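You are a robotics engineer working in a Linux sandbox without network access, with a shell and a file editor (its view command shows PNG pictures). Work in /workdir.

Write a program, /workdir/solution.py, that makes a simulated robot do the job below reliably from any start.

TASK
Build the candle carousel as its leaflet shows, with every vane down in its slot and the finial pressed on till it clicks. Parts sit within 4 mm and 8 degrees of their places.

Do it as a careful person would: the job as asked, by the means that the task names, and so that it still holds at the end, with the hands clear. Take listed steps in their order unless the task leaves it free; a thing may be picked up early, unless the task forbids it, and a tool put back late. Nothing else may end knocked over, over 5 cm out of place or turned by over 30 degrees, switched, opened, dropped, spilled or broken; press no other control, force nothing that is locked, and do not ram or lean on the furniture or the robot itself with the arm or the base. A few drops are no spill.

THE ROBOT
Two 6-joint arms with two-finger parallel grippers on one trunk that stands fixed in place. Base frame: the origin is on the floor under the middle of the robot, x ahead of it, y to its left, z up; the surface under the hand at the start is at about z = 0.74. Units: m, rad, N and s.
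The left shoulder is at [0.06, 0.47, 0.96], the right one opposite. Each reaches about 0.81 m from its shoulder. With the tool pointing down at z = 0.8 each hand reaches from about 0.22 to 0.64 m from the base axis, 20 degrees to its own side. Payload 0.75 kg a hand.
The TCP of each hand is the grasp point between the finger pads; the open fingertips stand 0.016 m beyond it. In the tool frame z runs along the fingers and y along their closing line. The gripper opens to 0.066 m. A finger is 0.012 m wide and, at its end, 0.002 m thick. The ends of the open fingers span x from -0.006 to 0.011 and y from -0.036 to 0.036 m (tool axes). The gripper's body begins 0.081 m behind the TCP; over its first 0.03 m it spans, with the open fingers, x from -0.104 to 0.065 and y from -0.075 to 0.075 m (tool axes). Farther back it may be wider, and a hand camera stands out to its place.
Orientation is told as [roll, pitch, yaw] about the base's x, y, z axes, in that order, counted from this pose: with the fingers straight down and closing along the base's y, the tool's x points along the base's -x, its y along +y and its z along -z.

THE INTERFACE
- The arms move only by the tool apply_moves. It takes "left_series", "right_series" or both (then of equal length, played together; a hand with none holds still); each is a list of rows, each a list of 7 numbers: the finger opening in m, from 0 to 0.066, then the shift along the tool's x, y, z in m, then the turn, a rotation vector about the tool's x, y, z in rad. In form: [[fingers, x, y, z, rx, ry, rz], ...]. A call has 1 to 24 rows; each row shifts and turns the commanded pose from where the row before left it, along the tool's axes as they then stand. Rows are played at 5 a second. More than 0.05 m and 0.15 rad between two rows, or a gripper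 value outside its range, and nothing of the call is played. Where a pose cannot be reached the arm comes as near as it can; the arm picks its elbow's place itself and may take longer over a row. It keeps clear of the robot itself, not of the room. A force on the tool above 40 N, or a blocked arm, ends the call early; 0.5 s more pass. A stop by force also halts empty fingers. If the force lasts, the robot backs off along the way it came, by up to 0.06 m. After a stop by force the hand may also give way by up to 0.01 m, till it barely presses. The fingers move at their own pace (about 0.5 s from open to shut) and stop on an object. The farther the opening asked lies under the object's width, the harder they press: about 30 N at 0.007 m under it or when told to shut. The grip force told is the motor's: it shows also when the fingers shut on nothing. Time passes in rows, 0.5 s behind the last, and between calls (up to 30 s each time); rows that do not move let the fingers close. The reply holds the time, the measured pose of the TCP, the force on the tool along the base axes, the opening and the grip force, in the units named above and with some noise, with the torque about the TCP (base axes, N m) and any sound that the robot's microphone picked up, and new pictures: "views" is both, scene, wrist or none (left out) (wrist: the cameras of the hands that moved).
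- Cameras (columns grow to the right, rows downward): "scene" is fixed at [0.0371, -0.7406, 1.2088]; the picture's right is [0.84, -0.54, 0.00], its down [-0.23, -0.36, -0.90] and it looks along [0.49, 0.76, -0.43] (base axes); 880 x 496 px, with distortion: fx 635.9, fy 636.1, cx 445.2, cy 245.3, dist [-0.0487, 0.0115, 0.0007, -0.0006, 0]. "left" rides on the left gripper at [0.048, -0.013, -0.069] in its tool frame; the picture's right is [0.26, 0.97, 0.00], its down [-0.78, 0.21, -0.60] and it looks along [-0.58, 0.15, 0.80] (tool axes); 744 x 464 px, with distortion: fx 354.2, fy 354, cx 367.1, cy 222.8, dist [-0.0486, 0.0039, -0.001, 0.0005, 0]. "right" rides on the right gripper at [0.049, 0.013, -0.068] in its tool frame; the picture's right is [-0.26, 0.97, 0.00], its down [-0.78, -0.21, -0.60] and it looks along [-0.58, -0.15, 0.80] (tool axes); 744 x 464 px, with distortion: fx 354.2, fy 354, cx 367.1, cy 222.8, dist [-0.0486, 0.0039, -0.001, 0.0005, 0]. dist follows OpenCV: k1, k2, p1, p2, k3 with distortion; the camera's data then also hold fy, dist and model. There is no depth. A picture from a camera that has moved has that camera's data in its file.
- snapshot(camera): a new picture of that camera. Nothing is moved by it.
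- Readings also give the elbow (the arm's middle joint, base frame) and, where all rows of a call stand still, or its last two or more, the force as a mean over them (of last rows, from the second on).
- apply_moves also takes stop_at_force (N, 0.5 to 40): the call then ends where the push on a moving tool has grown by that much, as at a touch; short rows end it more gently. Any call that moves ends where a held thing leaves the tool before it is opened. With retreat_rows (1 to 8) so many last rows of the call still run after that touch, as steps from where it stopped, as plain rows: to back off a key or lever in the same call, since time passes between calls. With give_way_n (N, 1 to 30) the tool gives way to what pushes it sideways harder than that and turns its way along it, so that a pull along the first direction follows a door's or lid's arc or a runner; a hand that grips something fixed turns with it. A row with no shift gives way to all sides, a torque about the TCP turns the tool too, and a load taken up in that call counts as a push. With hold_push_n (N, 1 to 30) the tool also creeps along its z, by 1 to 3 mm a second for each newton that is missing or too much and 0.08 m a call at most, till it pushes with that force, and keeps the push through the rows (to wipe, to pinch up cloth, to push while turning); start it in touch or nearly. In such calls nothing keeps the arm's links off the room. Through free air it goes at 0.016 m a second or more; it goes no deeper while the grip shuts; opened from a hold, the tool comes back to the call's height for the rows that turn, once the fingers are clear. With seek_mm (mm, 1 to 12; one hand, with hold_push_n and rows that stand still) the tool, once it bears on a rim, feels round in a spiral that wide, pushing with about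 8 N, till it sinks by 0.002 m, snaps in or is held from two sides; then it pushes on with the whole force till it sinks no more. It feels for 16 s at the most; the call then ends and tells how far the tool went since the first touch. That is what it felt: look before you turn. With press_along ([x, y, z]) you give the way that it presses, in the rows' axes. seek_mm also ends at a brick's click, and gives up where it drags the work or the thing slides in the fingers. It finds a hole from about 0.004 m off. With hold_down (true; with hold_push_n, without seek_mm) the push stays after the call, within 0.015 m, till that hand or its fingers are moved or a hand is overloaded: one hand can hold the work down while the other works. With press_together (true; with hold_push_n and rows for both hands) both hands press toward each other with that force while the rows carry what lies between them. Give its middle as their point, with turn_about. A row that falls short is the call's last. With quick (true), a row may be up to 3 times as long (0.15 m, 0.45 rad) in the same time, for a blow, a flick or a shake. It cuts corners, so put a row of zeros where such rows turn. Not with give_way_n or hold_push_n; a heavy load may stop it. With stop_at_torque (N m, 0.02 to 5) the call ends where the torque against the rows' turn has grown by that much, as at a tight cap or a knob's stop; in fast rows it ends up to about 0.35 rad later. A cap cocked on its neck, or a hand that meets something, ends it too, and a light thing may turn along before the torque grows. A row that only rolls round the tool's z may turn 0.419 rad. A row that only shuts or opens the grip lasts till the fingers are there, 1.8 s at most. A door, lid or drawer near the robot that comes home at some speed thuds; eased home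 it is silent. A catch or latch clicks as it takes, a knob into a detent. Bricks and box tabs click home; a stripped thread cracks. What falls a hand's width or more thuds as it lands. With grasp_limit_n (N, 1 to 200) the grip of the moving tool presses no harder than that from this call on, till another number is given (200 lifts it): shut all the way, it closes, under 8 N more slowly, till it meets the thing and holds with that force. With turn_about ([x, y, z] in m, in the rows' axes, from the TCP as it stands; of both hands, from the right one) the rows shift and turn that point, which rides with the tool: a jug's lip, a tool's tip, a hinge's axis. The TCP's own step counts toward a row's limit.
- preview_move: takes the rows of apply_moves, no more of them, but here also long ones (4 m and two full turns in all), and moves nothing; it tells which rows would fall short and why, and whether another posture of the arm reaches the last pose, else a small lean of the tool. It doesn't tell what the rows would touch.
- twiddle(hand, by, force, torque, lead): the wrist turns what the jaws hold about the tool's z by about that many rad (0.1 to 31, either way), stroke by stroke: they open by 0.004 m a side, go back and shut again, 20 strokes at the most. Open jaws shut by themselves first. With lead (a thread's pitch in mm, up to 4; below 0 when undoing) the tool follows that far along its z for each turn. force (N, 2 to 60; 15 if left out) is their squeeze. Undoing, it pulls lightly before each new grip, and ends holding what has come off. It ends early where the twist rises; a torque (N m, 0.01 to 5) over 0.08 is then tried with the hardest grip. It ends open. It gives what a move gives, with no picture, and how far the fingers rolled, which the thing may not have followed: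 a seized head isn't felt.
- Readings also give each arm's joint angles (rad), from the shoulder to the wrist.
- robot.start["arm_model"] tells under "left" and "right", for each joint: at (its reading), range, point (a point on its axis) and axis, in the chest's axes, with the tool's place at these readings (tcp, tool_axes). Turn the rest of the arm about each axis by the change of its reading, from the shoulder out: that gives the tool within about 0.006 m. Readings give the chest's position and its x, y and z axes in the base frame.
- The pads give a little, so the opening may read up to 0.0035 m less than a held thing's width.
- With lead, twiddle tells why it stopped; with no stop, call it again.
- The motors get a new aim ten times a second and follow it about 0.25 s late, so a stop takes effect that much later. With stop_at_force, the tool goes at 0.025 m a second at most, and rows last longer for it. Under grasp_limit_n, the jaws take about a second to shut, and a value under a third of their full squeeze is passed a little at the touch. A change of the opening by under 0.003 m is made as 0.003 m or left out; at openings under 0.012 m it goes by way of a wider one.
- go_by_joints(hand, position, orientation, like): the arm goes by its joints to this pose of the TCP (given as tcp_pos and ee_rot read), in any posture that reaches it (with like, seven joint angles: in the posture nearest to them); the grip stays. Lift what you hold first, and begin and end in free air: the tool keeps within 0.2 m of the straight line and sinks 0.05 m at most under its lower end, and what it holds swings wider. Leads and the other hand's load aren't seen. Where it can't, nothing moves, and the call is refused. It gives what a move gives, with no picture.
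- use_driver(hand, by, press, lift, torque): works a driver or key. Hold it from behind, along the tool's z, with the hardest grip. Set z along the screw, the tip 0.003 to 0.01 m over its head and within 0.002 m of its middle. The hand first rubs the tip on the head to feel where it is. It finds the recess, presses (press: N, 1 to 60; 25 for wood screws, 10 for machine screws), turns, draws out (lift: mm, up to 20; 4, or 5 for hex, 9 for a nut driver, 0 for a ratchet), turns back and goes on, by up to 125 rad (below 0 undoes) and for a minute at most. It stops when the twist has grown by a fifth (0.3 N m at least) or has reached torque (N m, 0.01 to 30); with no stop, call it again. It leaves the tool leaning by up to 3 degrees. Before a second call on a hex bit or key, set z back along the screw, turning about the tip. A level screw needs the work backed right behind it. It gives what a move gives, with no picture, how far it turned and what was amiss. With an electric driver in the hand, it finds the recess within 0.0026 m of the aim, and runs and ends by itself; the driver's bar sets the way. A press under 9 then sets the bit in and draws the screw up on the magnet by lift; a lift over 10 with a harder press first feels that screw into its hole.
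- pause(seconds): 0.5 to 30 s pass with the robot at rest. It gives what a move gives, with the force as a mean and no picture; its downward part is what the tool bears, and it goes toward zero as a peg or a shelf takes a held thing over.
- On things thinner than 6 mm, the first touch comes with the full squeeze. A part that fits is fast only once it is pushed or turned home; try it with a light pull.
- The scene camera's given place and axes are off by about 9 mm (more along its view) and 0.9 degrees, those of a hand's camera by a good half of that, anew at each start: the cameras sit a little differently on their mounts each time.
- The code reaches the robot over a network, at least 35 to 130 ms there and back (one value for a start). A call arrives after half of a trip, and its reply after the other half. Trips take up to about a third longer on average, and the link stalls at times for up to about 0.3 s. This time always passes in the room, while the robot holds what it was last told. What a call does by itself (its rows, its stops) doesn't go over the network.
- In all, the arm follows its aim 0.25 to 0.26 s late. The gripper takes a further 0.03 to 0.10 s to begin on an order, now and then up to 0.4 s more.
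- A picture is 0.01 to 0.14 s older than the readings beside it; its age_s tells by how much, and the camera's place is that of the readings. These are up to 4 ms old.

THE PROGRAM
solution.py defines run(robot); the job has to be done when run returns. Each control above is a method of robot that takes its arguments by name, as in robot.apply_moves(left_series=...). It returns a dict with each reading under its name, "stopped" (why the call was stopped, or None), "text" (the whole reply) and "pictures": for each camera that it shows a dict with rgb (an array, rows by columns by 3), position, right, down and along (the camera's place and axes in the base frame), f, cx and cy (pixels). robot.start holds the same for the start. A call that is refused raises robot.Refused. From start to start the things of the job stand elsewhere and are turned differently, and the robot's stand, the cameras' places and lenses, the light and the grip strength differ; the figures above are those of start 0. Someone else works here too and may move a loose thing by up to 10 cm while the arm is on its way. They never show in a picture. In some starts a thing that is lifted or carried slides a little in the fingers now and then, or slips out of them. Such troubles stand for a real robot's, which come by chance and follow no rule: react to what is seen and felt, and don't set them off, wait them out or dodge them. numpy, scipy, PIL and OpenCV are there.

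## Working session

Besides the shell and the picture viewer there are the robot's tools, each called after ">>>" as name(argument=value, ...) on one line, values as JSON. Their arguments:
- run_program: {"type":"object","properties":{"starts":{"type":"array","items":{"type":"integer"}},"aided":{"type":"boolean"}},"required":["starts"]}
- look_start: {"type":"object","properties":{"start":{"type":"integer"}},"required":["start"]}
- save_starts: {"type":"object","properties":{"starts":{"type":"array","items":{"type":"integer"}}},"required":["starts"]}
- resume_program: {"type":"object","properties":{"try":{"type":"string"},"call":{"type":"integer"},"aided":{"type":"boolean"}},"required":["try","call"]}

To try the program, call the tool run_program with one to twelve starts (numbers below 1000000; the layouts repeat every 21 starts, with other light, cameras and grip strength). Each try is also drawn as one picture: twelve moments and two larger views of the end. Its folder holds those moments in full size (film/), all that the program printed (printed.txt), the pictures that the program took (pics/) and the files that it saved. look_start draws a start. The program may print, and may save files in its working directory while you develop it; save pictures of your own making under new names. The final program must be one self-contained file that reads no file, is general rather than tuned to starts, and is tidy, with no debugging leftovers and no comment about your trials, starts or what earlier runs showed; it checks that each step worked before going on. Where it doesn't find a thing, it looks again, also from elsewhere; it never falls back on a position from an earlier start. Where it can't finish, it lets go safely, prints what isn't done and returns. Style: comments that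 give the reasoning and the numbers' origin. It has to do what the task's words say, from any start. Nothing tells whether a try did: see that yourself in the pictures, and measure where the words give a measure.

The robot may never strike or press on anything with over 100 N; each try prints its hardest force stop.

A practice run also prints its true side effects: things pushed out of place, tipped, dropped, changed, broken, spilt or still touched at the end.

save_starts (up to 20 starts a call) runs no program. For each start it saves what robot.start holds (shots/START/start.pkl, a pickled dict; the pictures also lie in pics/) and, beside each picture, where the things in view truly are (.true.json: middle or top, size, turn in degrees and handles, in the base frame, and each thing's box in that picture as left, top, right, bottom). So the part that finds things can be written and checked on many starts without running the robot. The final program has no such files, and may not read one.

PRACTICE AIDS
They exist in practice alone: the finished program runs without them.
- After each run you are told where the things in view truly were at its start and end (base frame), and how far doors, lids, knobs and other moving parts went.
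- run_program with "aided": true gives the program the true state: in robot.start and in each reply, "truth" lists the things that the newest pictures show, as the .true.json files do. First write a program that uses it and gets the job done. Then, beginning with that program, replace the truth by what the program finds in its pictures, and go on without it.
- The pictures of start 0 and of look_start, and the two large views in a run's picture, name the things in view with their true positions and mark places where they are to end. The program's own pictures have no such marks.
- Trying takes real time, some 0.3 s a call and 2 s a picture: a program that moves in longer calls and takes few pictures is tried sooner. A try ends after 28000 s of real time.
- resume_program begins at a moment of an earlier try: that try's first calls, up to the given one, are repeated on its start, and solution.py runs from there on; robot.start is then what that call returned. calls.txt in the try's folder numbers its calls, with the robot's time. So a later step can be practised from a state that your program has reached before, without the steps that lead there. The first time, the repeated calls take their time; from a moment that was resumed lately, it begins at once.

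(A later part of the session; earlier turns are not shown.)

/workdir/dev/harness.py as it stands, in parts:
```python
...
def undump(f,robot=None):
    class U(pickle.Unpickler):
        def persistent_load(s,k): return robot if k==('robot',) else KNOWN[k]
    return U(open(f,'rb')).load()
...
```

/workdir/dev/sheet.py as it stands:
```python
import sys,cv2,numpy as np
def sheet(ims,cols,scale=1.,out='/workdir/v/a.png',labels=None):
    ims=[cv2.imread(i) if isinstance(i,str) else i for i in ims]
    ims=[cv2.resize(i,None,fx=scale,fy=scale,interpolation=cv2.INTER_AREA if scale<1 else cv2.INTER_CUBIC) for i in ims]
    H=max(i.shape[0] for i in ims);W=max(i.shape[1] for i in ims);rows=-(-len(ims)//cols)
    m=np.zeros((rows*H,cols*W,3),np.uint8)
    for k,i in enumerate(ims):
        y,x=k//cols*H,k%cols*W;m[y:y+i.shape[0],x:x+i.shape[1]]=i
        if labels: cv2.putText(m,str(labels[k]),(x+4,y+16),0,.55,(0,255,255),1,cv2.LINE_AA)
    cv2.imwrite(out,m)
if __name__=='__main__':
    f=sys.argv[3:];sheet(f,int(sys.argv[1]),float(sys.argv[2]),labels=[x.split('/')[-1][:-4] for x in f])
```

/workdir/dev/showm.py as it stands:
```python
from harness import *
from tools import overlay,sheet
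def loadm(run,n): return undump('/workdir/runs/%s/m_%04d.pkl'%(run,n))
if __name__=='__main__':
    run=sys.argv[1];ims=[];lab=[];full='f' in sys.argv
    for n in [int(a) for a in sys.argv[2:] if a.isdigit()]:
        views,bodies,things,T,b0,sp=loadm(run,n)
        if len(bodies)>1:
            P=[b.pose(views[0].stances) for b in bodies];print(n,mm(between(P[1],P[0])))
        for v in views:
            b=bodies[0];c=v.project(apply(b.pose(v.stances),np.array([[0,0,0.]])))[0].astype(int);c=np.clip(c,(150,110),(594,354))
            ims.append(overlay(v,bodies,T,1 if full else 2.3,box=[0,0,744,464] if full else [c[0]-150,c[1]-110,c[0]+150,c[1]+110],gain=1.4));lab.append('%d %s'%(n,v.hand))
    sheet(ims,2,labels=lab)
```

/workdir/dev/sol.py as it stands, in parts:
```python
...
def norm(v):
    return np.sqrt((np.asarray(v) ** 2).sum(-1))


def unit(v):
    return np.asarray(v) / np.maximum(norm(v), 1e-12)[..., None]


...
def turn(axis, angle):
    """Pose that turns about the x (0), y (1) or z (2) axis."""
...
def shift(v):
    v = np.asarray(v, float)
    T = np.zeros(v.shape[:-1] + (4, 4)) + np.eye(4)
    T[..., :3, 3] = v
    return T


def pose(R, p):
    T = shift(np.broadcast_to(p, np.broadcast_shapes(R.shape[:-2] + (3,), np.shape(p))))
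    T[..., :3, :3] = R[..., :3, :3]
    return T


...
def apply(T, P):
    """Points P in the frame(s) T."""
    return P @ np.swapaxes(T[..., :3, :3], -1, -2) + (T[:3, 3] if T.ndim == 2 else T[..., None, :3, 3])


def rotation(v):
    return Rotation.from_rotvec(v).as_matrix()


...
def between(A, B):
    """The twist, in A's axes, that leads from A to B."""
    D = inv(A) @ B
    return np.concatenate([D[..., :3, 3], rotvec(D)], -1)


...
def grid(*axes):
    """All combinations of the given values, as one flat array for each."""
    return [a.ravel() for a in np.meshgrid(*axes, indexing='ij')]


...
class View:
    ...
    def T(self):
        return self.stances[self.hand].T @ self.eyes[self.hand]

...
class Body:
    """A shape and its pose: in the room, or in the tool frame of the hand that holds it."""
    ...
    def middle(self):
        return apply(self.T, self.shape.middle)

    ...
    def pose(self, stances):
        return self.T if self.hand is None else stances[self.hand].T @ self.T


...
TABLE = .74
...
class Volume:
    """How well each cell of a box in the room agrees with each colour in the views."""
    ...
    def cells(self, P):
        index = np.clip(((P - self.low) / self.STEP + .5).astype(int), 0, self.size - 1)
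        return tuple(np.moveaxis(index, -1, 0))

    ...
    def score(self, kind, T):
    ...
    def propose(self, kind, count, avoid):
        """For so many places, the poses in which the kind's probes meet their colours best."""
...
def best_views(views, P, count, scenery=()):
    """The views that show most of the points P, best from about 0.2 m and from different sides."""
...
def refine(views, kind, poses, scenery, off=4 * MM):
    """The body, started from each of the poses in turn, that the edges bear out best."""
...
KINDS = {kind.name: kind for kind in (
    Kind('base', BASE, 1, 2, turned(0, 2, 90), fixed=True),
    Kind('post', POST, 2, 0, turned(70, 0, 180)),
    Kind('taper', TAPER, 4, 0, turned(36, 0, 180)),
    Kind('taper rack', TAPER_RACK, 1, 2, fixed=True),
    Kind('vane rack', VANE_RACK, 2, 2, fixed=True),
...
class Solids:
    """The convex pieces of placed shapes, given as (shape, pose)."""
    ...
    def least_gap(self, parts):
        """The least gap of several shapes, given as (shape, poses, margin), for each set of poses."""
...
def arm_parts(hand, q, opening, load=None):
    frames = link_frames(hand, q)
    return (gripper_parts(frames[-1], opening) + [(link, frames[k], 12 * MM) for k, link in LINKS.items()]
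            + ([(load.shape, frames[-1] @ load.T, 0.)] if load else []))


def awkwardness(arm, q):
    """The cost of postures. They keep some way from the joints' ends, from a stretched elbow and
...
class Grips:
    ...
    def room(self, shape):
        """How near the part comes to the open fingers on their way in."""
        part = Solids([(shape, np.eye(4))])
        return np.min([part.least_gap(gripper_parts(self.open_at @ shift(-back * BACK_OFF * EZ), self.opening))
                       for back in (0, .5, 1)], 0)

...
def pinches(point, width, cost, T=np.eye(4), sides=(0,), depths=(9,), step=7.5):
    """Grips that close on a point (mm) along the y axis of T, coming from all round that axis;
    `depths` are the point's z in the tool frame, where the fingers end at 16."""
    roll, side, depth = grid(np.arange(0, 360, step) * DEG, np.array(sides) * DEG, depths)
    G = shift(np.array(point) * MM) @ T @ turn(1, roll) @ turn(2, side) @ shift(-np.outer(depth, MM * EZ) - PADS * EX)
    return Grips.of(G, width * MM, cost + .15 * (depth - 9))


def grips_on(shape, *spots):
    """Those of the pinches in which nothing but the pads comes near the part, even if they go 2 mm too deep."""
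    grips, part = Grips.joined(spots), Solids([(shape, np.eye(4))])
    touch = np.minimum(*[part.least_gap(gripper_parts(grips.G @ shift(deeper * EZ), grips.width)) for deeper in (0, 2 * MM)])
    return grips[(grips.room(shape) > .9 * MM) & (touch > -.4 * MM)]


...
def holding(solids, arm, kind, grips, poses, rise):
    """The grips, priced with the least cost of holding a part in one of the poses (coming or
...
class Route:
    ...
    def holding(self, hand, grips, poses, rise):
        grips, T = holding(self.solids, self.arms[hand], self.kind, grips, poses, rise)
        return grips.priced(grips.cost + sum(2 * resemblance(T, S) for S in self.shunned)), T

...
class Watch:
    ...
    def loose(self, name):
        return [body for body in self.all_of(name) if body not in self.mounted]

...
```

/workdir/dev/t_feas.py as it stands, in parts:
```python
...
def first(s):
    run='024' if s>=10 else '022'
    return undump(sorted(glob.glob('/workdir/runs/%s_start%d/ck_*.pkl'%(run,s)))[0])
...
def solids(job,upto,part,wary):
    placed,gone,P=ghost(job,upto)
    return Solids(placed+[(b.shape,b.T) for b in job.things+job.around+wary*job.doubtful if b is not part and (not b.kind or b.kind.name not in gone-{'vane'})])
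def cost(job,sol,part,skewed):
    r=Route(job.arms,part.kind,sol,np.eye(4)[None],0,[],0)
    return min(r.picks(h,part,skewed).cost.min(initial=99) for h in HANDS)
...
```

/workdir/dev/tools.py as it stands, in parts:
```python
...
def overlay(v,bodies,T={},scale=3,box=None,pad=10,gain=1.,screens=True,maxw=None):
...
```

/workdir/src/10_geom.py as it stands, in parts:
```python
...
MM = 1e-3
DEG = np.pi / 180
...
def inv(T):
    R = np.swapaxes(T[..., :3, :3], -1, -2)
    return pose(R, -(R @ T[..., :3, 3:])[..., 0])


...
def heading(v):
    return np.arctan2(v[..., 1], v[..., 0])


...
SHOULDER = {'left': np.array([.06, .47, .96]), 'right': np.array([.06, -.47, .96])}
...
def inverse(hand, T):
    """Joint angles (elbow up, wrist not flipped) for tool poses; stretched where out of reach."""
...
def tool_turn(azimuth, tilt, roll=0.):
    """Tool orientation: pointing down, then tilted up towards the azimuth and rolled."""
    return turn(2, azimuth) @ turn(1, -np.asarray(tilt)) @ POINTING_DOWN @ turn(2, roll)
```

View /workdir/v/a.png

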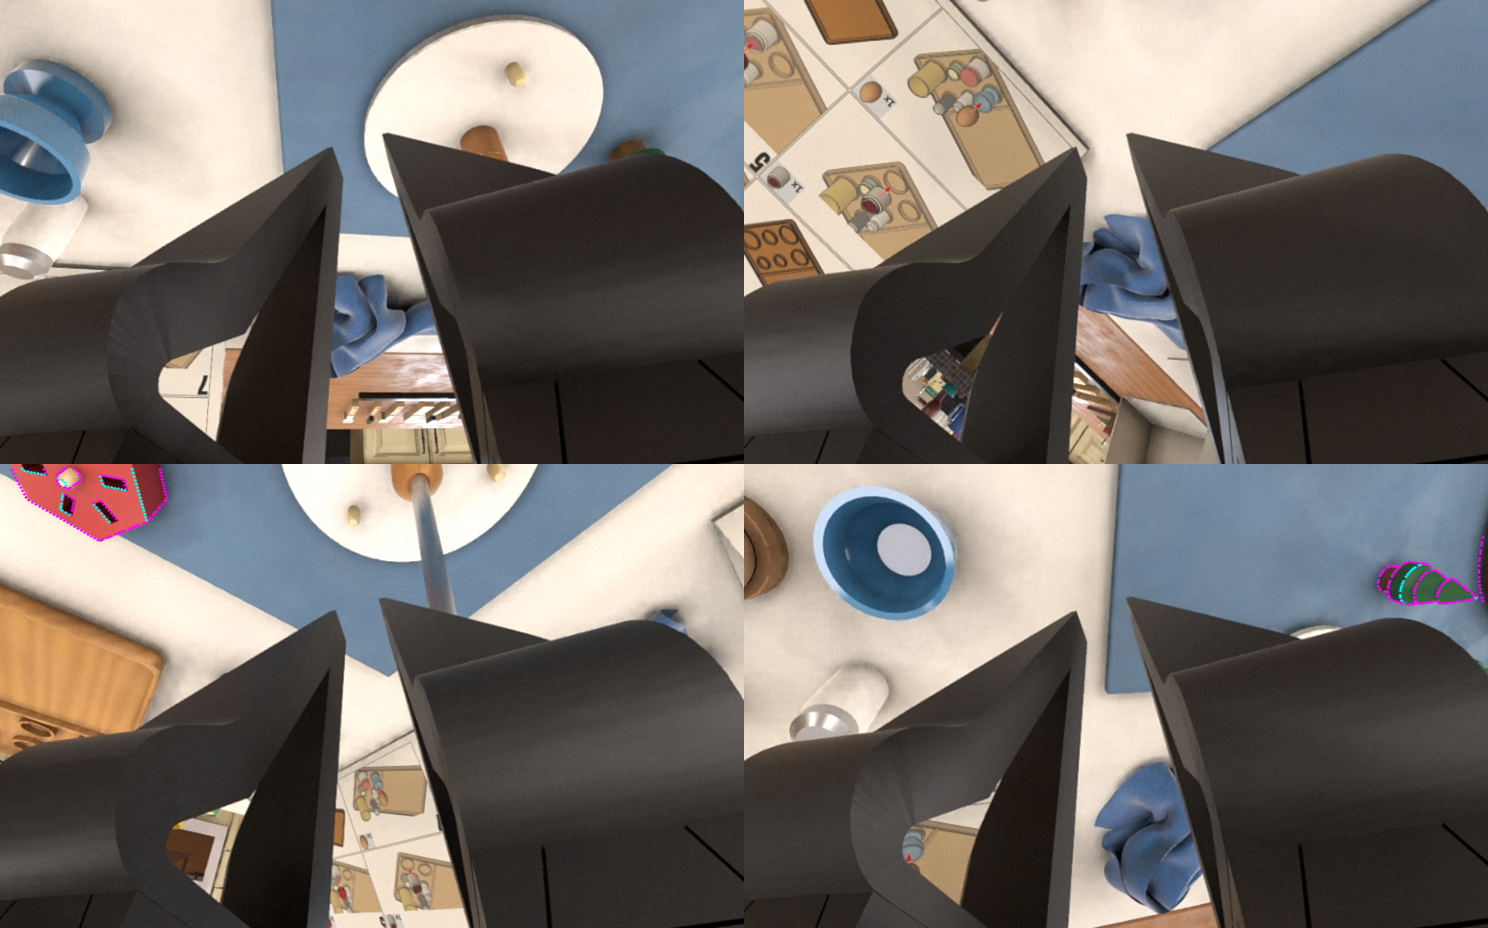

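```bash
cd /workdir && cat > /tmp/a.py <<'E'
from harness import *
from tools import overlay,sheet
run='024_start17'
mat=undump(sorted(glob.glob("/workdir/runs/%s/ck_*"%run))[0]).mat
for n in (68,101):
  views,things,P,least=undump('/workdir/runs/%s/d_%04d.pkl'%(run,n))
  vol=Volume(views,(*P.min(0)[:2]-.03,TABLE-.009),(*P.max(0)[:2]+.03,.9),things,mat);k=KINDS['platter']
  print(vol.low,vol.size,[(c,int((vol.agree[c]>90).sum())) for c in (ORANGE,STEEL,CREAM)],np.unique(k.colours,return_counts=True))
  for poses in vol.propose(k,4,[]):
    b=refine(views,k,poses,things);print(poses[0][:3,3]*1e3,poses[0][2,2].round(2),vol.score(k,poses[0][None]).round(2).tolist(),'->',b.T[:3,3]*1e3,b.T[2,2].round(2),round(b.match,2),b.points)
  X=np.stack(grid(np.arange(.5,.64,.002),np.arange(-.44,-.28,.002),[.747]),-1);s=vol.score(k,shift(X));T=shift(X[s.argmax()]);print('grid',X[s.argmax()]*1e3,s.max())
  b=refine(views,k,[T@l for l in k.likes],things);print('->',b.T[:3,3]*1e3,b.T[2,2].round(2),round(b.match,2),b.points)
  for c in (ORANGE,STEEL,CREAM): m=(k.colours==c);print(c,np.round(vol.agree[(k.colours[m],*vol.cells(apply(b.T,k.probes[m])))]/255.*np.sign(k.worths[m]),1).tolist())
sheet([overlay(v,[b],{},1,box=[0,0,744,464]) for v in best_views(views,apply(b.T,k.marks),4,things)],2)
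E
./py /tmp/a.py; cat src/15_colour.py
```

```text
[ 0.38 -0.55  0.73] [143 122  57] [(2, 15138), (8, 20572), (4, 6729)] (array([2, 4, 8]), array([36, 28, 38]))
[ 473.37 -198.1   884.04] -1.0 [0.14] -> [ 473.37 -198.1   884.04] -1.0 0.0 0.0
[ 455.61 -418.02  833.03] -0.64 [0.13] -> [ 455.61 -418.02  833.03] -0.64 0.0 0.0
grid [ 546. -322.  747.] 0.053305578400813916
-> [ 547.64 -314.95  746.58] 0.99 0.16 1440.0
2 [0.0, 0.0, 0.0, 0.0, 0.0, 0.2, 0.1, 0.0, 0.1, 0.1, 0.0, 0.0, 0.0, 0.0, 0.1, 0.0, 0.0, 0.0, 0.0, 0.0, 0.0, -0.1, -0.0, -0.0, -0.0, -0.0, -0.0, -0.0, -0.0, -0.0, -0.0, -0.0, -0.1, -0.0, -0.0, -0.0]
8 [0.0, 0.0, 0.4, 0.2, 0.1, 0.0, 0.0, 0.2, 0.2, 0.0, 0.1, 0.2, 0.0, 0.0, 0.0, 0.0, 0.0, 0.0, 0.0, 0.0, 0.0, 0.2, -0.0, -0.0, -0.0, -0.0, -0.0, -0.0, -0.0, -0.3, -0.0, -0.0, -0.0, -0.0, -0.0, -0.1, -0.0, -0.0]
4 [0.0, 0.0, 0.0, 0.1, 0.0, 0.0, 0.1, 0.0, 0.0, 0.0, 0.0, 0.0, 0.2, 0.0, 0.0, 0.0, -0.0, -0.0, -0.0, -0.2, -0.0, -0.0, -0.0, -0.0, -0.0, -0.0, -0.2, -0.0]
[ 0.17 -0.55  0.73] [214 367  57] [(2, 13094), (8, 32713), (4, 21730)] (array([2, 4, 8]), array([36, 28, 38]))
[429.35 100.7  740.46] -0.04 [0.17] -> [430.    95.43 741.71] -0.11 0.16 113.0
[427.65  59.52 735.35] -0.0 [0.17] -> [427.65  59.52 735.35] -0.0 0.0 0.0
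[ 531.51 -215.41  815.41] -0.28 [0.17] -> [ 543.93 -212.42  820.37] -0.34 0.09 437.0
[545.05 -18.15 758.94] 0.27 [0.17] -> [536.36 -25.71 761.05] 0.3 0.11 259.0
grid [ 552. -328.  747.] 0.04083507844525552
-> [ 547.19 -315.07  747.47] 0.99 0.17 1642.0
2 [0.0, 0.0, 0.0, 0.0, 0.0, 0.1, 0.0, 0.0, 0.0, 0.1, 0.0, 0.0, 0.0, 0.0, 0.0, 0.0, 0.0, 0.0, 0.0, 0.0, 0.0, -0.0, -0.0, -0.0, -0.0, -0.0, -0.0, -0.0, -0.0, -0.0, -0.1, -0.0, -0.0, -0.0, -0.0, -0.0]
8 [0.0, 0.0, 0.0, 0.1, 0.4, 0.0, 0.0, 0.1, 0.0, 0.0, 0.0, 0.0, 0.0, 0.0, 0.0, 0.0, 0.0, 0.0, 0.0, 0.0, 0.0, 0.0, -0.0, -0.0, -0.0, -0.0, -0.0, -0.0, -0.0, -0.2, -0.0, -0.0, -0.0, -0.0, -0.0, -0.0, -0.1, -0.0]
4 [0.0, 0.0, 0.0, 0.0, 0.0, 0.0, 0.0, 0.0, 0.0, 0.0, 0.0, 0.0, 0.0, 0.0, 0.0, 0.0, -0.0, -0.0, -0.0, -0.0, -0.0, -0.0, -0.0, -0.0, -0.0, -0.0, -0.0, -0.0]
# ---------------------------------------------------------------------------------------------
# Colours
# ---------------------------------------------------------------------------------------------

COLOURS = BLACK, RED, ORANGE, GREEN, CREAM, BRASS, WALNUT, WHITE, STEEL, BLUE = range(10)
MAT_RGB = np.array([90., 108, 123])
# Mean and spread of each material's tone, measured in pictures in which the mat has MAT_RGB.
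TONES = np.array([
    [3.65, .05, .06, .40, .06, .07], [4.30, .88, .10, .40, .24, .10], [4.55, .33, .43, .28, .06, .09],
    [4.20, -.42, .36, .25, .13, .10], [5.12, .10, .27, .20, .05, .062], [4.45, .28, .95, .45, .10, .28],
    [4.32, .29, .20, .22, .055, .055], [5.24, .04, .08, .14, .03, .03], [4.60, .08, .07, .28, .06, .06],
    [4.68, -.17, -.12, .20, .04, .03]])


def tone(rgb):
    """Brightness, red over green and green over blue, all as logarithms."""
    r, g, b = np.moveaxis(np.log(rgb + np.float32(7)), -1, 0)
    return np.stack([(r + g + b) / 3, r - g, g - b], -1)


def colour_table():
    """The chance (0 to 255) of each material for 64 steps of red, green and blue."""
    tones = tone(np.stack(grid(*[np.arange(1.5, 256, 4, np.float32)] * 3), -1))
    fit = np.stack([(1 + (((tones - t[:3]) / t[3:]) ** 2).sum(1) / 8) ** -5.5 / t[3:].prod() ** .5 for t in TONES], -1)
    return (255 * fit / (fit.sum(1, keepdims=True) + .02)).astype(np.uint8)


COLOUR_TABLE = colour_table()


def colour_index(rgb):
    steps = rgb.astype(np.int32) >> 2
    return steps[..., 0] << 12 | steps[..., 1] << 6 | steps[..., 2]


def likeness(rgb, colour):
    return COLOUR_TABLE[colour_index(rgb), colour] / 255


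def mat_gain(rgb):
    """Factors that undo a picture's exposure and colour cast; None if it shows too little mat."""
    pixels = rgb[::4, ::4].reshape(-1, 3)
    bright, red, green = tone(pixels).T
    pixels = pixels[(abs(bright - 4.9) < .4) & (abs(red + .17) < .14) & (abs(green + .12) < .09)]
    return MAT_RGB / np.median(pixels, 0) if len(pixels) > 600 else None
```

```bash
cd /workdir && cat > /tmp/a.py <<'E'
from harness import *
from tools import overlay,sheet
run='024_start17'
views,things,P,least=undump('/workdir/runs/%s/d_%04d.pkl'%(run,68));k=KINDS['platter']
b=Body(k.shape,shift([.5476,-.315,.7466]),kind=k);c=Body(k.shape,shift([.591,-.395,.7466]),kind=k)
sheet([overlay(v,[b,c],{},.6,box=[0,0,744,464]) for v in views],3)
E
./py /tmp/a.py; sed -n 1,8p runs/024_start17/log.txt | cut -c1-200
```

```text
  44  117  detect 20 base 0.93 post 0.85 post 0.81 tape 0.88 tape 0.87 tape 0.84 tape 0.79 tape 0.91 vane 0.89 vane 0.74 plat 0.90 hub 0.98 beam 0.90 tree 0.82 tree 0.74 tree 0.67 fini 0.93 vane 0.97 
  44  117  pick platter right [ 591.1 -395.1  746.6] up [ 0. -0.  1.] w 6.0 cost 0.0 tilt 15 skew 0 at [ 0.1  0.2 99. ]
  45  148    fingers r 14.0->13.7 0.1
  47  152    fit r 1 platter 0.07/173 [ 2.3  0.9 -0.  -0.2 -0.5  0.1]
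  47  152    fit r 1 platter 0.08/172 [-0.2  0.1 -0.1  0.   0.   0. ]
  47  152  forget platter [ 590.8 -393.1  829. ]
  47  152   TROUBLE the platter is not where it was ['bring', 'pick']
  68  203  detect 8  missing ['platter']
```

View /workdir/v/a.png

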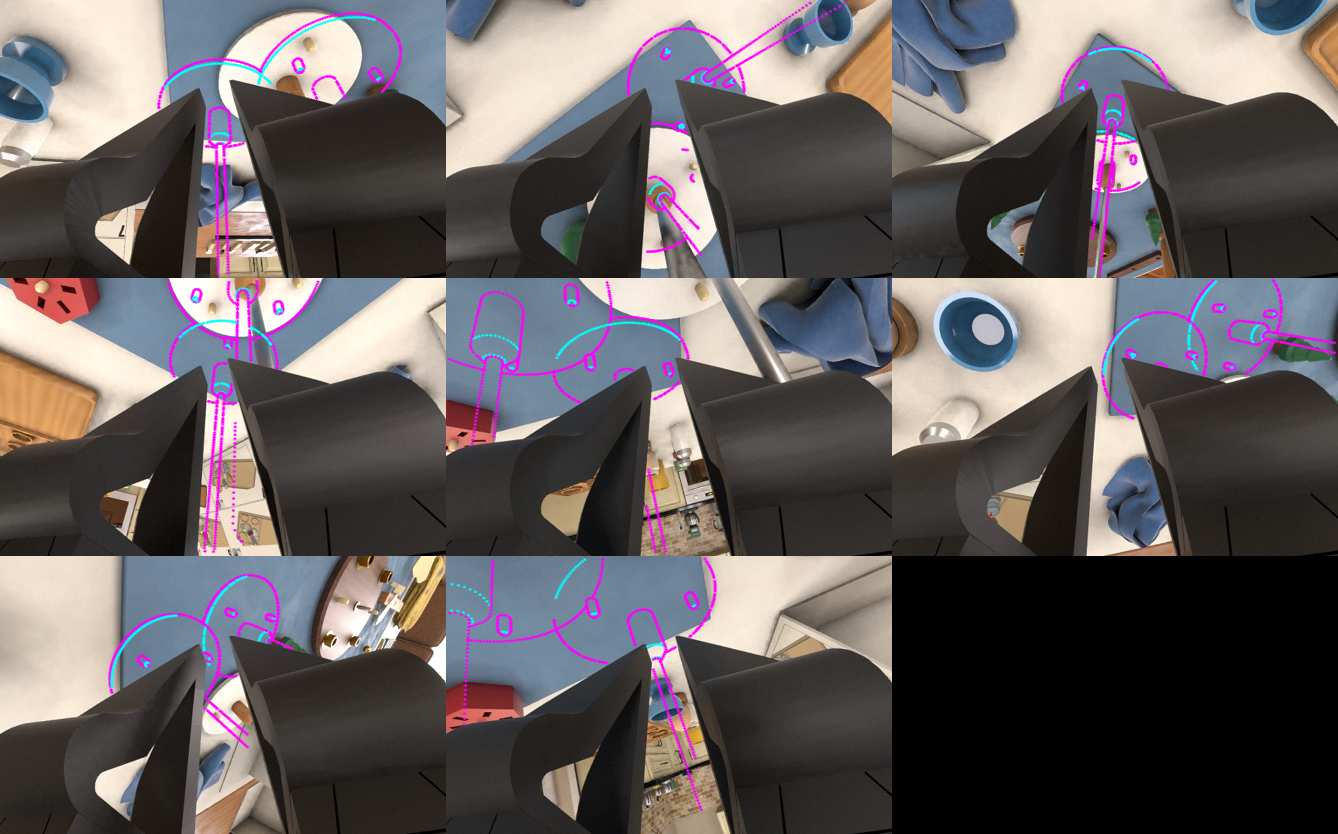

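```bash
cd /workdir && for s in 10 11 14 16; do grep -B5 "TROUBLE the tree is not" runs/024_start$s/log.txt | grep "fit\|pick" | cut -c1-140 | head -4; done; ./py dev/showm.py 024_start16 139 161; cp v/a.png /tmp/a1.png; cat src/50_fit.py
```

```text
 112  278  pick tree right [ 414.4 -131.7  748.5] up [-0.  0.  1.] w 26.0 cost 0.1 tilt 37 skew 0 at [-0.6  0.  15.7]
 117  294    fit r 1 tree 0.55/122 [-0.  -0.1 -0.3  0.1  0.3 -0. ]
 117  294    fit r 1 tree 0.53/120 [ 0. -0. -0. -0.  0. -0.]
 117  294   TROUBLE the tree is not where it was ['bring', 'pick']
 149  365  pick tree right [ 460.7 -242.3  748.6] up [0. 0. 1.] w 26.0 cost 0.1 tilt 30 skew 0 at [-0.5  0.  15.6]
 155  385    fit r 1 tree 0.46/131 [-0.6 -0.4  0.4 -1.2  1.8 -0. ]
 155  385    fit r 1 tree 0.53/132 [ 0.1  0.   0.  -0.1  0.2 -0. ]
 155  385   TROUBLE the tree is not where it was ['bring', 'pick']
 113  276  pick tree right [ 449.4 -165.8  747. ] up [ 0. -0.  1.] w 26.0 cost 0.2 tilt 30 skew 0 at [-0.5  0.  15.6]
 119  294    fit r 1 tree 0.53/129 [ 0.1  0.6  0.3  1.9 -0.5 -0. ]
 119  294    fit r 1 tree 0.54/129 [ 0.  -0.  -0.1  0.1 -0.   0. ]
 119  294   TROUBLE the tree is not where it was ['bring', 'pick']
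 134  332  pick tree right [ 422.2 -131.1  748.8] up [-0.  0.  1.] w 26.0 cost 0.2 tilt 37 skew 0 at [-0.6  0.  15.7]
 139  347    fit r 1 tree 0.56/117 [-0.4  1.2 -0.4 -0.4  0.2 -0. ]
 139  347    fit r 1 tree 0.53/116 [-0.   0.  -0.1 -0.   0.  -0. ]
 139  347   TROUBLE the tree is not where it was ['bring', 'pick']
# ---------------------------------------------------------------------------------------------
# Fitting known shapes to the edges in pictures
# ---------------------------------------------------------------------------------------------

class Body:
    """A shape and its pose: in the room, or in the tool frame of the hand that holds it."""

    def __init__(self, shape, T, hand=None, kind=None):
        self.shape, self.T, self.hand, self.kind = shape, T, hand, kind
        self.match = self.merit = self.points = 0.

    @property
    def middle(self):
        return apply(self.T, self.shape.middle)

    @property
    def evidence(self):
        """Each border point that was found speaks for the pose, each other one against it."""
        return self.points * (self.match - .5)

    def pose(self, stances):
        return self.T if self.hand is None else stances[self.hand].T @ self.T


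def sample(image, uv):
    """Bilinear values of an image at any array of pixel positions."""
    flat = uv.reshape(-1, 2).astype(np.float32)
    rows = np.concatenate([flat, np.zeros((-len(flat) % 1024 or 1024 * (not len(flat)), 2), np.float32)])
    values = cv2.remap(image, rows.reshape(-1, 1024, 2), None, cv2.INTER_LINEAR, borderMode=cv2.BORDER_REPLICATE)
    return values.reshape((-1,) + image.shape[2:])[:len(flat)].reshape(uv.shape[:-1] + image.shape[2:])


def unhidden(P, eye, placed):
    """Which points the eye sees past the placed shapes, given as (shape, pose, margin)."""
    seen = np.ones(len(P), bool)
    if len(P):
        rays = P - eye
        towards = unit(rays.mean(0))
        cone, depth = angle_between(rays, towards).max(), norm(rays).max()
        for shape, T, margin in placed:
            middle = apply(T, shape.middle) - eye
            radius = shape.radius + max(margin, 0)
            if norm(middle) > radius and (norm(middle) - radius > depth or
                                          angle_between(middle, towards) > cone + np.arcsin(radius / norm(middle))):
                continue
            back = inv(T)
            seen[seen] = ~shape.hides(apply(back, P[seen]), apply(back, eye), margin)
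    return seen


class Outline:
    """The edges of a placed shape that a view shows, as points with their normals in the picture."""

    def __init__(self, view, camera, shape, T, screens=(), spacing=3.):
        eye = camera[:3, 3]
        P, along, out, colour, border = shape.outline(apply(inv(T), eye))
        to_camera = inv(camera) @ T
        C = apply(to_camera, P)
        uv = view.pixels(C)
        run = view.pixels(apply(to_camera, P + .1 * MM * along)) - uv
        normal = unit(run[:, ::-1] * [1, -1])
        normal *= np.sign(((view.pixels(apply(to_camera, P + .1 * MM * out)) - uv) * normal).sum(1) + 1e-12)[:, None]
        # Points lie about 1.5 mm apart on the shape; thin them out to the spacing in pixels.
        share = np.minimum(15 * norm(run) / spacing, 1) * view.contains(uv, 4) * (C[:, 2] > .01)
        keep = np.nonzero(np.diff(np.floor(np.cumsum(np.r_[.5, share]))) > 0)[0]
        keep = keep[unhidden(apply(T, P[keep]), eye, [(shape, T, -.12 * MM)])]
        self.in_picture = len(keep)
        keep = keep[unhidden(apply(T, P[keep]), eye, screens)]
        self.P, self.uv, self.normal = P[keep], uv[keep], normal[keep]
        self.colour, self.border = colour[keep].astype(int), border[keep]

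    def search(self, view, reach):
        """The three most likely edges across each point, within so many pixels."""
        s = np.arange(-2 * reach - 4, 2 * reach + 5) / 2
        line = self.uv[:, None] + s[:, None] * self.normal[:, None]
        side = self.normal[:, None, ::-1] * [1, -1]
        profile = np.mean([sample(view.smooth, line + k * side) for k in (-1, 0, 1)], 0)
        slope = norm(profile[:, 4:-2] - profile[:, 2:-4])
        before, peak, after = slope[:, :-2], slope[:, 1:-1], slope[:, 2:]
        weight = ((peak >= before) & (peak > after)) * np.maximum(peak - 2.5, 0) / (peak + 10)
        place = s[4:-4] + .25 * (after - before) / np.maximum(2 * peak - before - after, 1e-3)
        # A border has the shape's colour on its inner side, and mostly another one outside.
        alike = likeness(profile, self.colour[:, None])
        inside, outside = alike[:, :-8], alike[:, 8:]
        weight *= np.where(self.border[:, None], (.15 + .85 * inside) * (1 - .5 * outside),
                           .05 + .45 * np.maximum(inside, outside))
        best = np.argsort(-weight, 1)[:, :3]
        self.offsets, self.weights = np.take_along_axis(place, best, 1), np.take_along_axis(weight, best, 1)


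def fit(views, spreads, scenery=(), reach=6, anchor=None, riders=()):
    """Move bodies onto their edges in the views.

    `spreads` tells for each body how far off it may be, along and about its own axes (or gives
    the covariance). `riders` are pairs of a further body and the one that it helps to place;
    those in `scenery` only hide things. The arms are allowed the calibration's rest, except for
    the stance `anchor`: the result then holds for that arm as it stands. Each body gets `points`,
    the number of border points looked for, `match`, the share of them found, and `merit`, which
    also counts inner edges. Gives the fitted poses of bodies and stances."""
    leaders = {body: body for body in spreads} | dict(riders)
    bodies = list(leaders)
    stances = list(dict.fromkeys(v.stances[h] for v in views for h in [v.hand] + [b.hand for b in bodies] if h))
    slot = {item: slice(6 * k, 6 * k + 6) for k, item in enumerate([*spreads, *stances])}
    pairs = list(itertools.product(views, bodies))
    # Between the two arms more is left than between two stances of one.
    rests = [Calibration.REST * (1 if anchor is None else 0 if s is anchor else 1.5 if s.hand == anchor.hand else 5)
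             for s in stances]
    # Blur and glare make a thing look a little fatter or thinner; that is one more unknown for each view.
    spread = np.concatenate([np.zeros(6 * len(spreads))] + rests + [np.full(len(pairs), .25)]) + 1e-7
    x, prior = np.zeros(len(spread)), np.diag(spread ** -2)
    for body, given in spreads.items():
        prior[slot[body], slot[body]] = np.linalg.inv(np.diag(given ** 2 + 1e-14) if given.ndim == 1 else given)

    def poses():
        moves = twist(x[:6 * len(slot)].reshape(-1, 6))
        T = {item: item.T @ move for item, move in zip(slot, moves)}
        return T | {rider: T[leader] @ inv(leader.T) @ rider.T for rider, leader in riders}

    def placed(view, body, T):
        if body.hand is None:
            return T.get(body, body.T)
        holder = view.stances[body.hand]
        return T.get(holder, holder.T) @ T.get(body, body.T)

    rounds = [(r, (r / 1.5, r / 2, r / 3)) for r in (reach, reach // 2) if r > 4 + 2 * (r < reach)]
    rounds += [(4, (2.5, 1.8, 1.3)), (2, (1., .8, .7, .7))]
    for reach, widths in rounds:
        T, outlines = poses(), []
        for view, body in pairs:
            screens = view.grippers() + [(b.shape, placed(view, b, T), .4 * MM)
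                                         for b in dict.fromkeys(bodies + list(scenery)) if b is not body]
            outline = Outline(view, T[view.stances[view.hand]] @ view.eyes[view.hand], body.shape,
                              placed(view, body, T), screens)
            outline.search(view, reach)
            outlines.append(outline)
        for width in widths:
            T, H, g = poses(), prior, prior @ x
            for k, ((view, body), outline) in enumerate(zip(pairs, outlines), 6 * len(slot)):
                if not len(outline.P):
                    continue
                own = view.stances[view.hand]
                camera, at = T[own] @ view.eyes[view.hand], placed(view, body, T)
                P = apply(at, outline.P)
                C = apply(inv(camera), P)
                moved = ((view.pixels(C) - outline.uv) * outline.normal).sum(1) + x[k] * outline.border
                miss = moved[:, None] - outline.offsets
                likely = outline.weights * np.exp(-.5 * (miss / width) ** 2)
                outline.found = (outline.weights * (abs(miss) < 1.2)).max(1)
                share = likely / (likely.sum(1, keepdims=True) + .06)
                weight = share.sum(1)
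                miss = (share * miss).sum(1) / np.maximum(weight, 1e-9)
                pull = np.stack([((view.pixels(C + 1e-6 * e) - view.pixels(C)) * outline.normal).sum(1)
                                 for e in np.eye(3)], 1) * 1e6 @ camera[:3, :3].T
                J = np.zeros((len(P), len(x)))
                J[:, k] = outline.border
                movers = [(leaders[body], placed(view, leaders[body], T), 1), (own, T[own], -1)]
                if body.hand:
                    movers.append((view.stances[body.hand], T[view.stances[body.hand]], 1))
                for item, F, sign in movers:
                    J[:, slot[item]] += sign * np.c_[pull @ F[:3, :3], cross(P - F[:3, 3], pull) @ F[:3, :3]]
                weighted = J.T * weight / width ** 2
                H, g = H + weighted @ J, g + weighted @ miss
            x -= np.linalg.solve(H, g)
    T = poses()
    for body in bodies:
        found, border = np.hstack([np.zeros((2, 0))] + [[np.minimum(o.found / .22, 1), o.border]
                                                        for (_, b), o in zip(pairs, outlines) if b is body and len(o.P)])
        body.points, body.match = border.sum(), found @ border / max(border.sum(), 1)
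        body.merit = body.match + .15 * np.log(1 + found.sum())
    for body in spreads:
        body.T = T[body]
    return T
```

View /workdir/v/a.png

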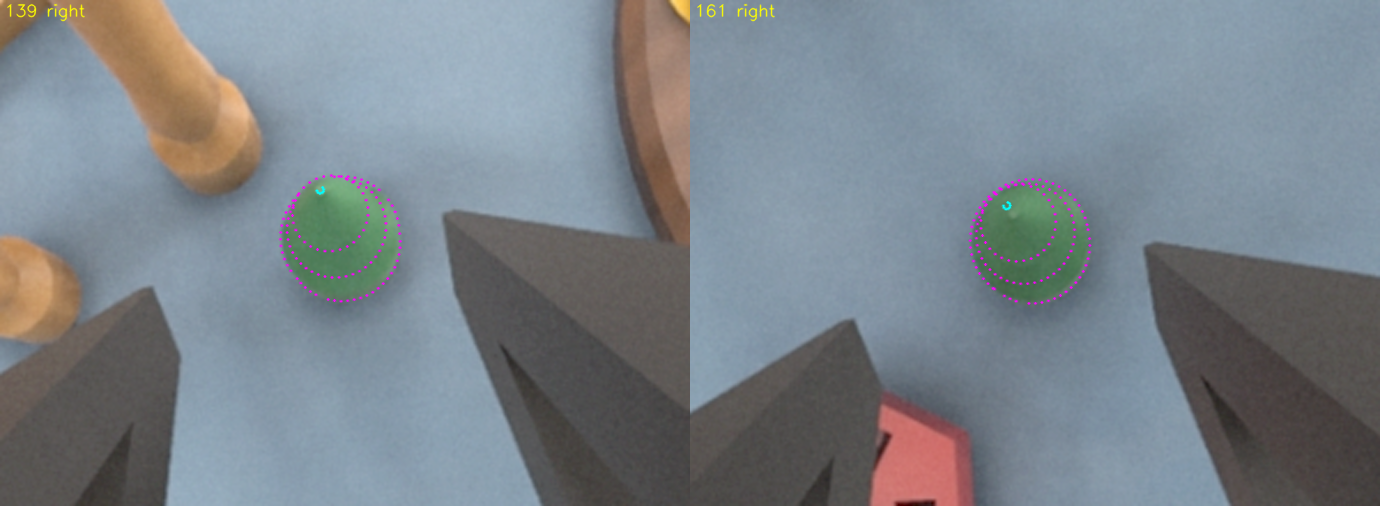

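```bash
cd /workdir && cat dev/ed.py; cat > dev/t_g.py <<'E'
from t_feas import *
ALONG=turn(2,90*DEG)
EDGE=pose(BLADE,np.zeros(3))
def edge(x,depth):
    w=2*np.interp(x+5,*BLADE_OUTLINE.T);return pinches((x,0,11.9),w,2,EDGE,BOTH,(depth,),15)
sets={'old':GRIPS['vane'],'tab':grips_on(VANE,pinches((0,0,-6.5),9.3,1.5,ALONG,BOTH,(11,13),15)),
 'block':grips_on(VANE,pinches((4.6,0,3),18.2,1.5,ALONG,BOTH,(11,13),15)),
 'edge':grips_on(VANE,*[edge(x,d) for x in (24,40,56,66) for d in (11,13.5)])}
print({k:len(v) for k,v in sets.items()})
for s,c in ((13,(649,67)),(14,(236,372)),(15,(286,311)),(17,(666,66)),(17,(623,204)),(18,(540,420)),(20,(318,135)),(11,(567,125)),(16,(604,370))):
    job=first(s);part=min(job.loose('vane'),key=lambda b:norm(b.middle[:2]*1e3-c));print(s,c)
    for n,g in sets.items():
        GRIPS['vane']=g
        print('   %6s'%n,'due:',*['%4.1f'%cost(job,solids(job,7,part,w),part,sk) for w,sk in((1,0),(1,1),(0,1))],' start:',*['%4.1f'%cost(job,solids(job,0,part,w),part,sk) for w,sk in((1,0),(1,1),(0,1))],flush=True)
E
./py dev/t_g.py
```

```text
def sub(p,*pairs):
    import glob
    p=glob.glob('/workdir/src/%s*'%p)[0] if p[0].isdigit() else p
    s=open(p).read()
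    for a,b in zip(pairs[::2],pairs[1::2]):
        assert s.count(a)==1,(p,a,s.count(a));s=s.replace(a,b)
    open(p,'w').write(s)
def cut(p,a,b,new):
    import glob
    p=glob.glob('/workdir/src/%s*'%p)[0] if p[0].isdigit() else p
    s=open(p).read();assert s.count(a)==1,(p,a,s.count(a));i=s.index(a);j=s.index(b,i) if b else len(s)
    open(p,'w').write(s[:i]+new+s[j:])
{'old': 450, 'tab': 12, 'block': 26, 'edge': 309}
13 (649, 67)
      old due: 99.0 99.0 99.0  start: 99.0 99.0 99.0
      tab due: 99.0 99.0 99.0  start: 99.0 99.0 99.0
    block due: 99.0 99.0 99.0  start: 99.0 99.0 99.0
     edge due: 99.0 99.0 99.0  start: 99.0 99.0 99.0
14 (236, 372)
      old due: 99.0 99.0 99.0  start: 99.0 99.0 99.0
      tab due: 99.0 99.0 99.0  start: 99.0 99.0 99.0
    block due: 99.0 99.0 99.0  start: 99.0 99.0 99.0
     edge due: 99.0 99.0  3.1  start: 99.0 99.0  3.1
15 (286, 311)
      old due: 99.0 99.0 99.0  start: 99.0 99.0 99.0
      tab due: 99.0 99.0 99.0  start: 99.0 99.0 99.0
    block due: 99.0 99.0 99.0  start: 99.0 99.0 99.0
     edge due:  2.5  2.5  2.5  start:  2.5  2.5  2.5
17 (666, 66)
      old due: 99.0 99.0 99.0  start: 99.0 99.0 99.0
      tab due: 99.0 99.0 99.0  start: 99.0 99.0 99.0
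    block due: 99.0 99.0 99.0  start: 99.0 99.0 99.0
     edge due: 99.0 99.0 99.0  start: 99.0 99.0 99.0
17 (623, 204)
      old due: 99.0 99.0  3.9  start: 99.0 99.0  4.3
      tab due: 99.0 99.0 99.0  start: 99.0 99.0 99.0
    block due: 99.0 99.0 99.0  start: 99.0 99.0 99.0
     edge due: 99.0 99.0 99.0  start: 99.0 99.0 99.0
18 (540, 420)
      old due: 99.0 99.0  1.9  start: 99.0 99.0  1.9
      tab due: 99.0 99.0  1.9  start: 99.0 99.0  1.9
    block due:  2.1  2.1  1.9  start:  2.1  2.1  1.9
     edge due: 99.0 99.0  3.7  start: 99.0 99.0  3.7
20 (318, 135)
      old due: 99.0  4.8  4.7  start: 99.0  5.6  5.3
      tab due: 99.0 99.0 99.0  start: 99.0 99.0 99.0
    block due: 99.0 99.0 99.0  start: 99.0 99.0 99.0
     edge due: 99.0  4.5  4.6  start: 99.0  4.8  4.6
11 (567, 125)
      old due: 99.0  3.7  4.2  start: 99.0  4.6  3.7
      tab due: 99.0 99.0 99.0  start: 99.0 99.0 99.0
    block due: 99.0 99.0 99.0  start: 99.0 99.0 99.0
     edge due: 99.0  6.0  6.3  start: 99.0  5.8  7.4
16 (604, 370)
      old due: 99.0  3.8  0.1  start: 99.0  3.7  0.1
      tab due: 99.0 99.0 99.0  start: 99.0 99.0 99.0
    block due: 99.0 99.0 99.0  start: 99.0 99.0 99.0
     edge due:  3.0  3.0  2.3  start:  3.0  3.0  2.3
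```

```bash
cd /workdir && cat > dev/t_h.py <<'E'
from t_feas import *
for s,c in ((13,(649,67)),(17,(666,66)),(17,(623,204))):
    job=first(s);part=min(job.loose('vane'),key=lambda b:norm(b.middle[:2]*1e3-c));arm=job.arms['left'];print(s,c,'offsets',(arm.offsets*1e3).round(),'matfar',job.mat[0][0,3]+job.mat[1])
    print('  tab',apply(part.T,np.array([0,0,-.0065]))*1e3,'block',apply(part.T,np.array([.0046,0,.009]))*1e3,'tip',apply(part.T,np.array([.08,0,.012]))*1e3)
    n=300000;sk=part.shape.skin[:,:3];p=apply(part.T,sk[DICE.integers(len(sk),size=n)])
    az=heading(part.middle-SHOULDER['left'])
    T=shift(p)@tool_turn(az+DICE.uniform(-.9,.9,n),DICE.uniform(.4,1.2,n),DICE.uniform(-np.pi,np.pi,n))@shift(-np.array([.003,0,.012]))
    q=inverse('left',T);a=awkwardness(arm,q);ok=a<NEVER;print('  reachable',ok.sum(),np.isfinite(q).all(1).sum());T,q,p=T[ok][:12000],q[ok][:12000],p[ok][:12000]
    for name,sol in (('table',Solids((b.shape,b.T) for b in job.around[:2])),('around',Solids((b.shape,b.T) for b in job.around)),('start',solids(job,0,part,0)),('start wary',solids(job,0,part,1)),('due',solids(job,7,part,0))):
        g=sol.least_gap(arm_parts('left',q,.02));ok=g>.8*MM
        loc=apply(inv(part.T),p[ok])*1e3
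        print('  ',name,ok.sum(),'tab',(loc[:,2]<0).sum(),'block',((loc[:,2]>0)&(loc[:,0]<14)).sum(),'blade',np.histogram(loc[:,0],(14,30,50,70,90))[0], 'tilt',np.percentile(np.arccos(-T[ok,2,2])/DEG,(0,50,100)) if ok.any() else '')
E
./py dev/t_h.py; grep -n "def tool_turn" -A8 src/10_geom.py; grep -n "JOINT_LOW\b.*=\|SHOULDER =" -A2 src/10_geom.py
```

```text
13 (649, 67) offsets [ -9.   3. -10.  -9.  -3.  36.] matfar 0.6342006211000183
  tab [652.7 109.1 745. ] block [665.9  99.8 745.6] tip [644.8  28.4 757.9]
  reachable 63986 300000
   table 1446 tab 0 block 43 blade [123 363 539 378] tilt [34.8 45.7 58.4]
   around 1446 tab 0 block 43 blade [123 363 539 378] tilt [34.8 45.7 58.4]
   start 285 tab 0 block 10 blade [ 23  49 123  80] tilt [35.9 42.2 55.5]
   start wary 285 tab 0 block 10 blade [ 23  49 123  80] tilt [35.9 42.2 55.5]
   due 9 tab 0 block 2 blade [3 2 2 0] tilt [36.4 43.1 49.6]
17 (666, 66) offsets [  4.   8.  -9.  -5.   1. -35.] matfar 0.6377163278083892
  tab [672.9 107.  742.3] block [685.3  96.6 742.9] tip [658.3  27.4 756.1]
  reachable 22010 300000
   table 944 tab 0 block 4 blade [ 21 156 445 318] tilt [41.8 49.5 59.1]
   around 944 tab 0 block 4 blade [ 21 156 445 318] tilt [41.8 49.5 59.1]
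   start 834 tab 0 block 2 blade [ 13 125 399 295] tilt [41.8 49.7 59.1]
   start wary 834 tab 0 block 2 blade [ 13 125 399 295] tilt [41.8 49.7 59.1]
   due 688 tab 0 block 2 blade [ 13 116 340 217] tilt [41.8 49.6 59.1]
17 (623, 204) offsets [  4.   8.  -9.  -5.   1. -35.] matfar 0.6377163278083892
  tab [631.9 163.  749.5] block [616.8 167.9 752.5] tip [617.1 242.6 763.2]
  reachable 266334 300000
   table 3767 tab 1 block 206 blade [ 283  810 1188 1278] tilt [22.9 35.6 64.9]
   around 3767 tab 1 block 206 blade [ 283  810 1188 1278] tilt [22.9 35.6 64.9]
   start 3652 tab 1 block 189 blade [ 262  783 1161 1255] tilt [22.9 35.2 64.9]
   start wary 2358 tab 1 block 177 blade [236 607 751 585] tilt [22.9 33.3 59.6]
   due 3652 tab 1 block 189 blade [ 262  783 1161 1255] tilt [22.9 35.2 64.9]
188:def tool_turn(azimuth, tilt, roll=0.):
189-    """Tool orientation: pointing down, then tilted up towards the azimuth and rolled."""
190-    return turn(2, azimuth) @ turn(1, -np.asarray(tilt)) @ POINTING_DOWN @ turn(2, roll)
135:SHOULDER = {'left': np.array([.06, .47, .96]), 'right': np.array([.06, -.47, .96])}
136-UPPER_ARM, FOREARM, WRIST_TO_TCP = np.array([.05955, 0, .3]), .3, .1997
137-JOINT_AXES = (2, 1, 1, 2, 1, 2)
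138:JOINT_LOW = np.array([-3.054, -1.815, .035, -3.054, -1.833, -3.054])
139-JOINT_HIGH = np.array([3.054, 1.222, 3.107, 3.054, 2.199, 3.054])
140-POINTING_DOWN = np.diag([-1., 1, -1, 1])
```

```bash
cd /workdir && cat > dev/t_g.py <<'E'
from t_feas import *
ALONG=turn(2,90*DEG)
EDGE=pose(BLADE,np.zeros(3))
def edge(x,depth):
    w=2*np.interp(x+5,*BLADE_OUTLINE.T);return pinches((x,0,11.9),w,2,EDGE,BOTH,(depth,),15)
rim=grips_on(VANE,*[pinches(apply(BLADE,np.array([x,y,0.])),2.2,1.5,ON_BLADE,BOTH,(11,),15) for x,w in ((70,11),(56,8),(40,5),(80,0)) for y in {w,-w}])
sets={'old':GRIPS['vane'],'rim':rim}
print({k:len(v) for k,v in sets.items()})
def skew(self,count,most=35):
    grips = self[DICE.integers(len(self), size=count)]
    skews = unit(DICE.normal(size=(count, 3)) * (1, .5, 1)) * DICE.uniform(8, most, (count, 1)) * DEG
    grips.open_at = grips.G @ shift(PADS) @ pose(rotation(skews), np.zeros(3)) @ shift(-PADS)
    grips.opening = np.minimum(grips.opening + DICE.uniform(0,.03,count) * norm(skews), OPEN)
    grips.cost = grips.cost + .5 + 8 * norm(skews) ** 2
    return grips
for s,c in ((13,(649,67)),(17,(666,66)),(17,(623,204)),(14,(236,372)),(15,(286,311))):
    job=first(s);part=min(job.loose('vane'),key=lambda b:norm(b.middle[:2]*1e3-c));print(s,c)
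    for n,g in sets.items():
      for k,w in ((7,1),(7,0),(0,1),(0,0)):
        t=time.time();G=skew(g,20000);G,T=holding(solids(job,k,part,w),job.arms['left'],part.kind,G,part.T,LIFT);ok=G.cost<NEVER;G,T=G[np.nonzero(ok)[0]],T[ok]
        r=G.room(part.shape) if len(G) else np.zeros(0);good=r>2*MM
        print('   ',n,k,w,len(G),good.sum(),'%.1f'%G.cost[good].min(initial=99),'skew',np.sort(norm(between(G.G,G.open_at)[:,3:])[good])[:3]/DEG if good.any() else '','%.1fs'%(time.time()-t),flush=True)
E
./py dev/t_g.py
```

```text
{'old': 450, 'rim': 271}
13 (649, 67)
    old 7 1 0 0 99.0 skew  0.1s
    old 7 0 0 0 99.0 skew  0.1s
    old 0 1 0 0 99.0 skew  0.1s
    old 0 0 0 0 99.0 skew  0.1s
    rim 7 1 0 0 99.0 skew  0.2s
    rim 7 0 0 0 99.0 skew  0.1s
    rim 0 1 10 10 3.7 skew [13.3 13.7 18.7] 0.1s
    rim 0 0 12 12 3.8 skew [ 9.7 13.3 13.6] 0.1s
17 (666, 66)
    old 7 1 0 0 99.0 skew  0.0s
    old 7 0 0 0 99.0 skew  0.0s
    old 0 1 0 0 99.0 skew  0.0s
    old 0 0 0 0 99.0 skew  0.0s
    rim 7 1 6 5 4.4 skew [20.9 21.1 22.1] 0.0s
    rim 7 0 9 9 4.3 skew [19.1 20.8 21.7] 0.0s
    rim 0 1 11 9 4.2 skew [19.3 22.3 22.4] 0.0s
    rim 0 0 13 12 4.4 skew [19.9 21.1 22.1] 0.0s
17 (623, 204)
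    old 7 1 8 3 5.0 skew [33.2 34.1 34.7] 0.2s
    old 7 0 85 21 3.8 skew [18.6 21.1 23. ] 0.2s
    old 0 1 7 1 5.0 skew [34.4] 0.2s
    old 0 0 63 22 3.6 skew [20.2 20.9 22.7] 0.2s
    rim 7 1 9 5 5.4 skew [29.9 31.8 33.2] 0.1s
    rim 7 0 131 76 3.5 skew [18.3 18.3 20.1] 0.1s
    rim 0 1 6 3 5.1 skew [31.5 32.2 32.7] 0.1s
    rim 0 0 138 91 3.7 skew [15.1 15.5 16.5] 0.1s
14 (236, 372)
    old 7 1 0 0 99.0 skew  0.5s
    old 7 0 9 6 3.7 skew [22.4 24.2 24.6] 0.5s
    old 0 1 0 0 99.0 skew  0.5s
    old 0 0 12 7 3.7 skew [21.5 27.4 29.8] 0.4s
    rim 7 1 10 9 4.8 skew [24.2 25.5 26.9] 0.6s
    rim 7 0 27 18 5.2 skew [23.2 26.7 26.9] 0.6s
    rim 0 1 10 7 5.5 skew [26.9 27.1 29. ] 0.6s
    rim 0 0 20 13 5.0 skew [24.9 25.3 28.1] 0.5s
15 (286, 311)
    old 7 1 1 0 99.0 skew  0.3s
    old 7 0 2 0 99.0 skew  0.3s
    old 0 1 0 0 99.0 skew  0.3s
    old 0 0 3 0 99.0 skew  0.3s
    rim 7 1 0 0 99.0 skew  0.4s
    rim 7 0 0 0 99.0 skew  0.4s
    rim 0 1 0 0 99.0 skew  0.4s
    rim 0 0 0 0 99.0 skew  0.4s
```

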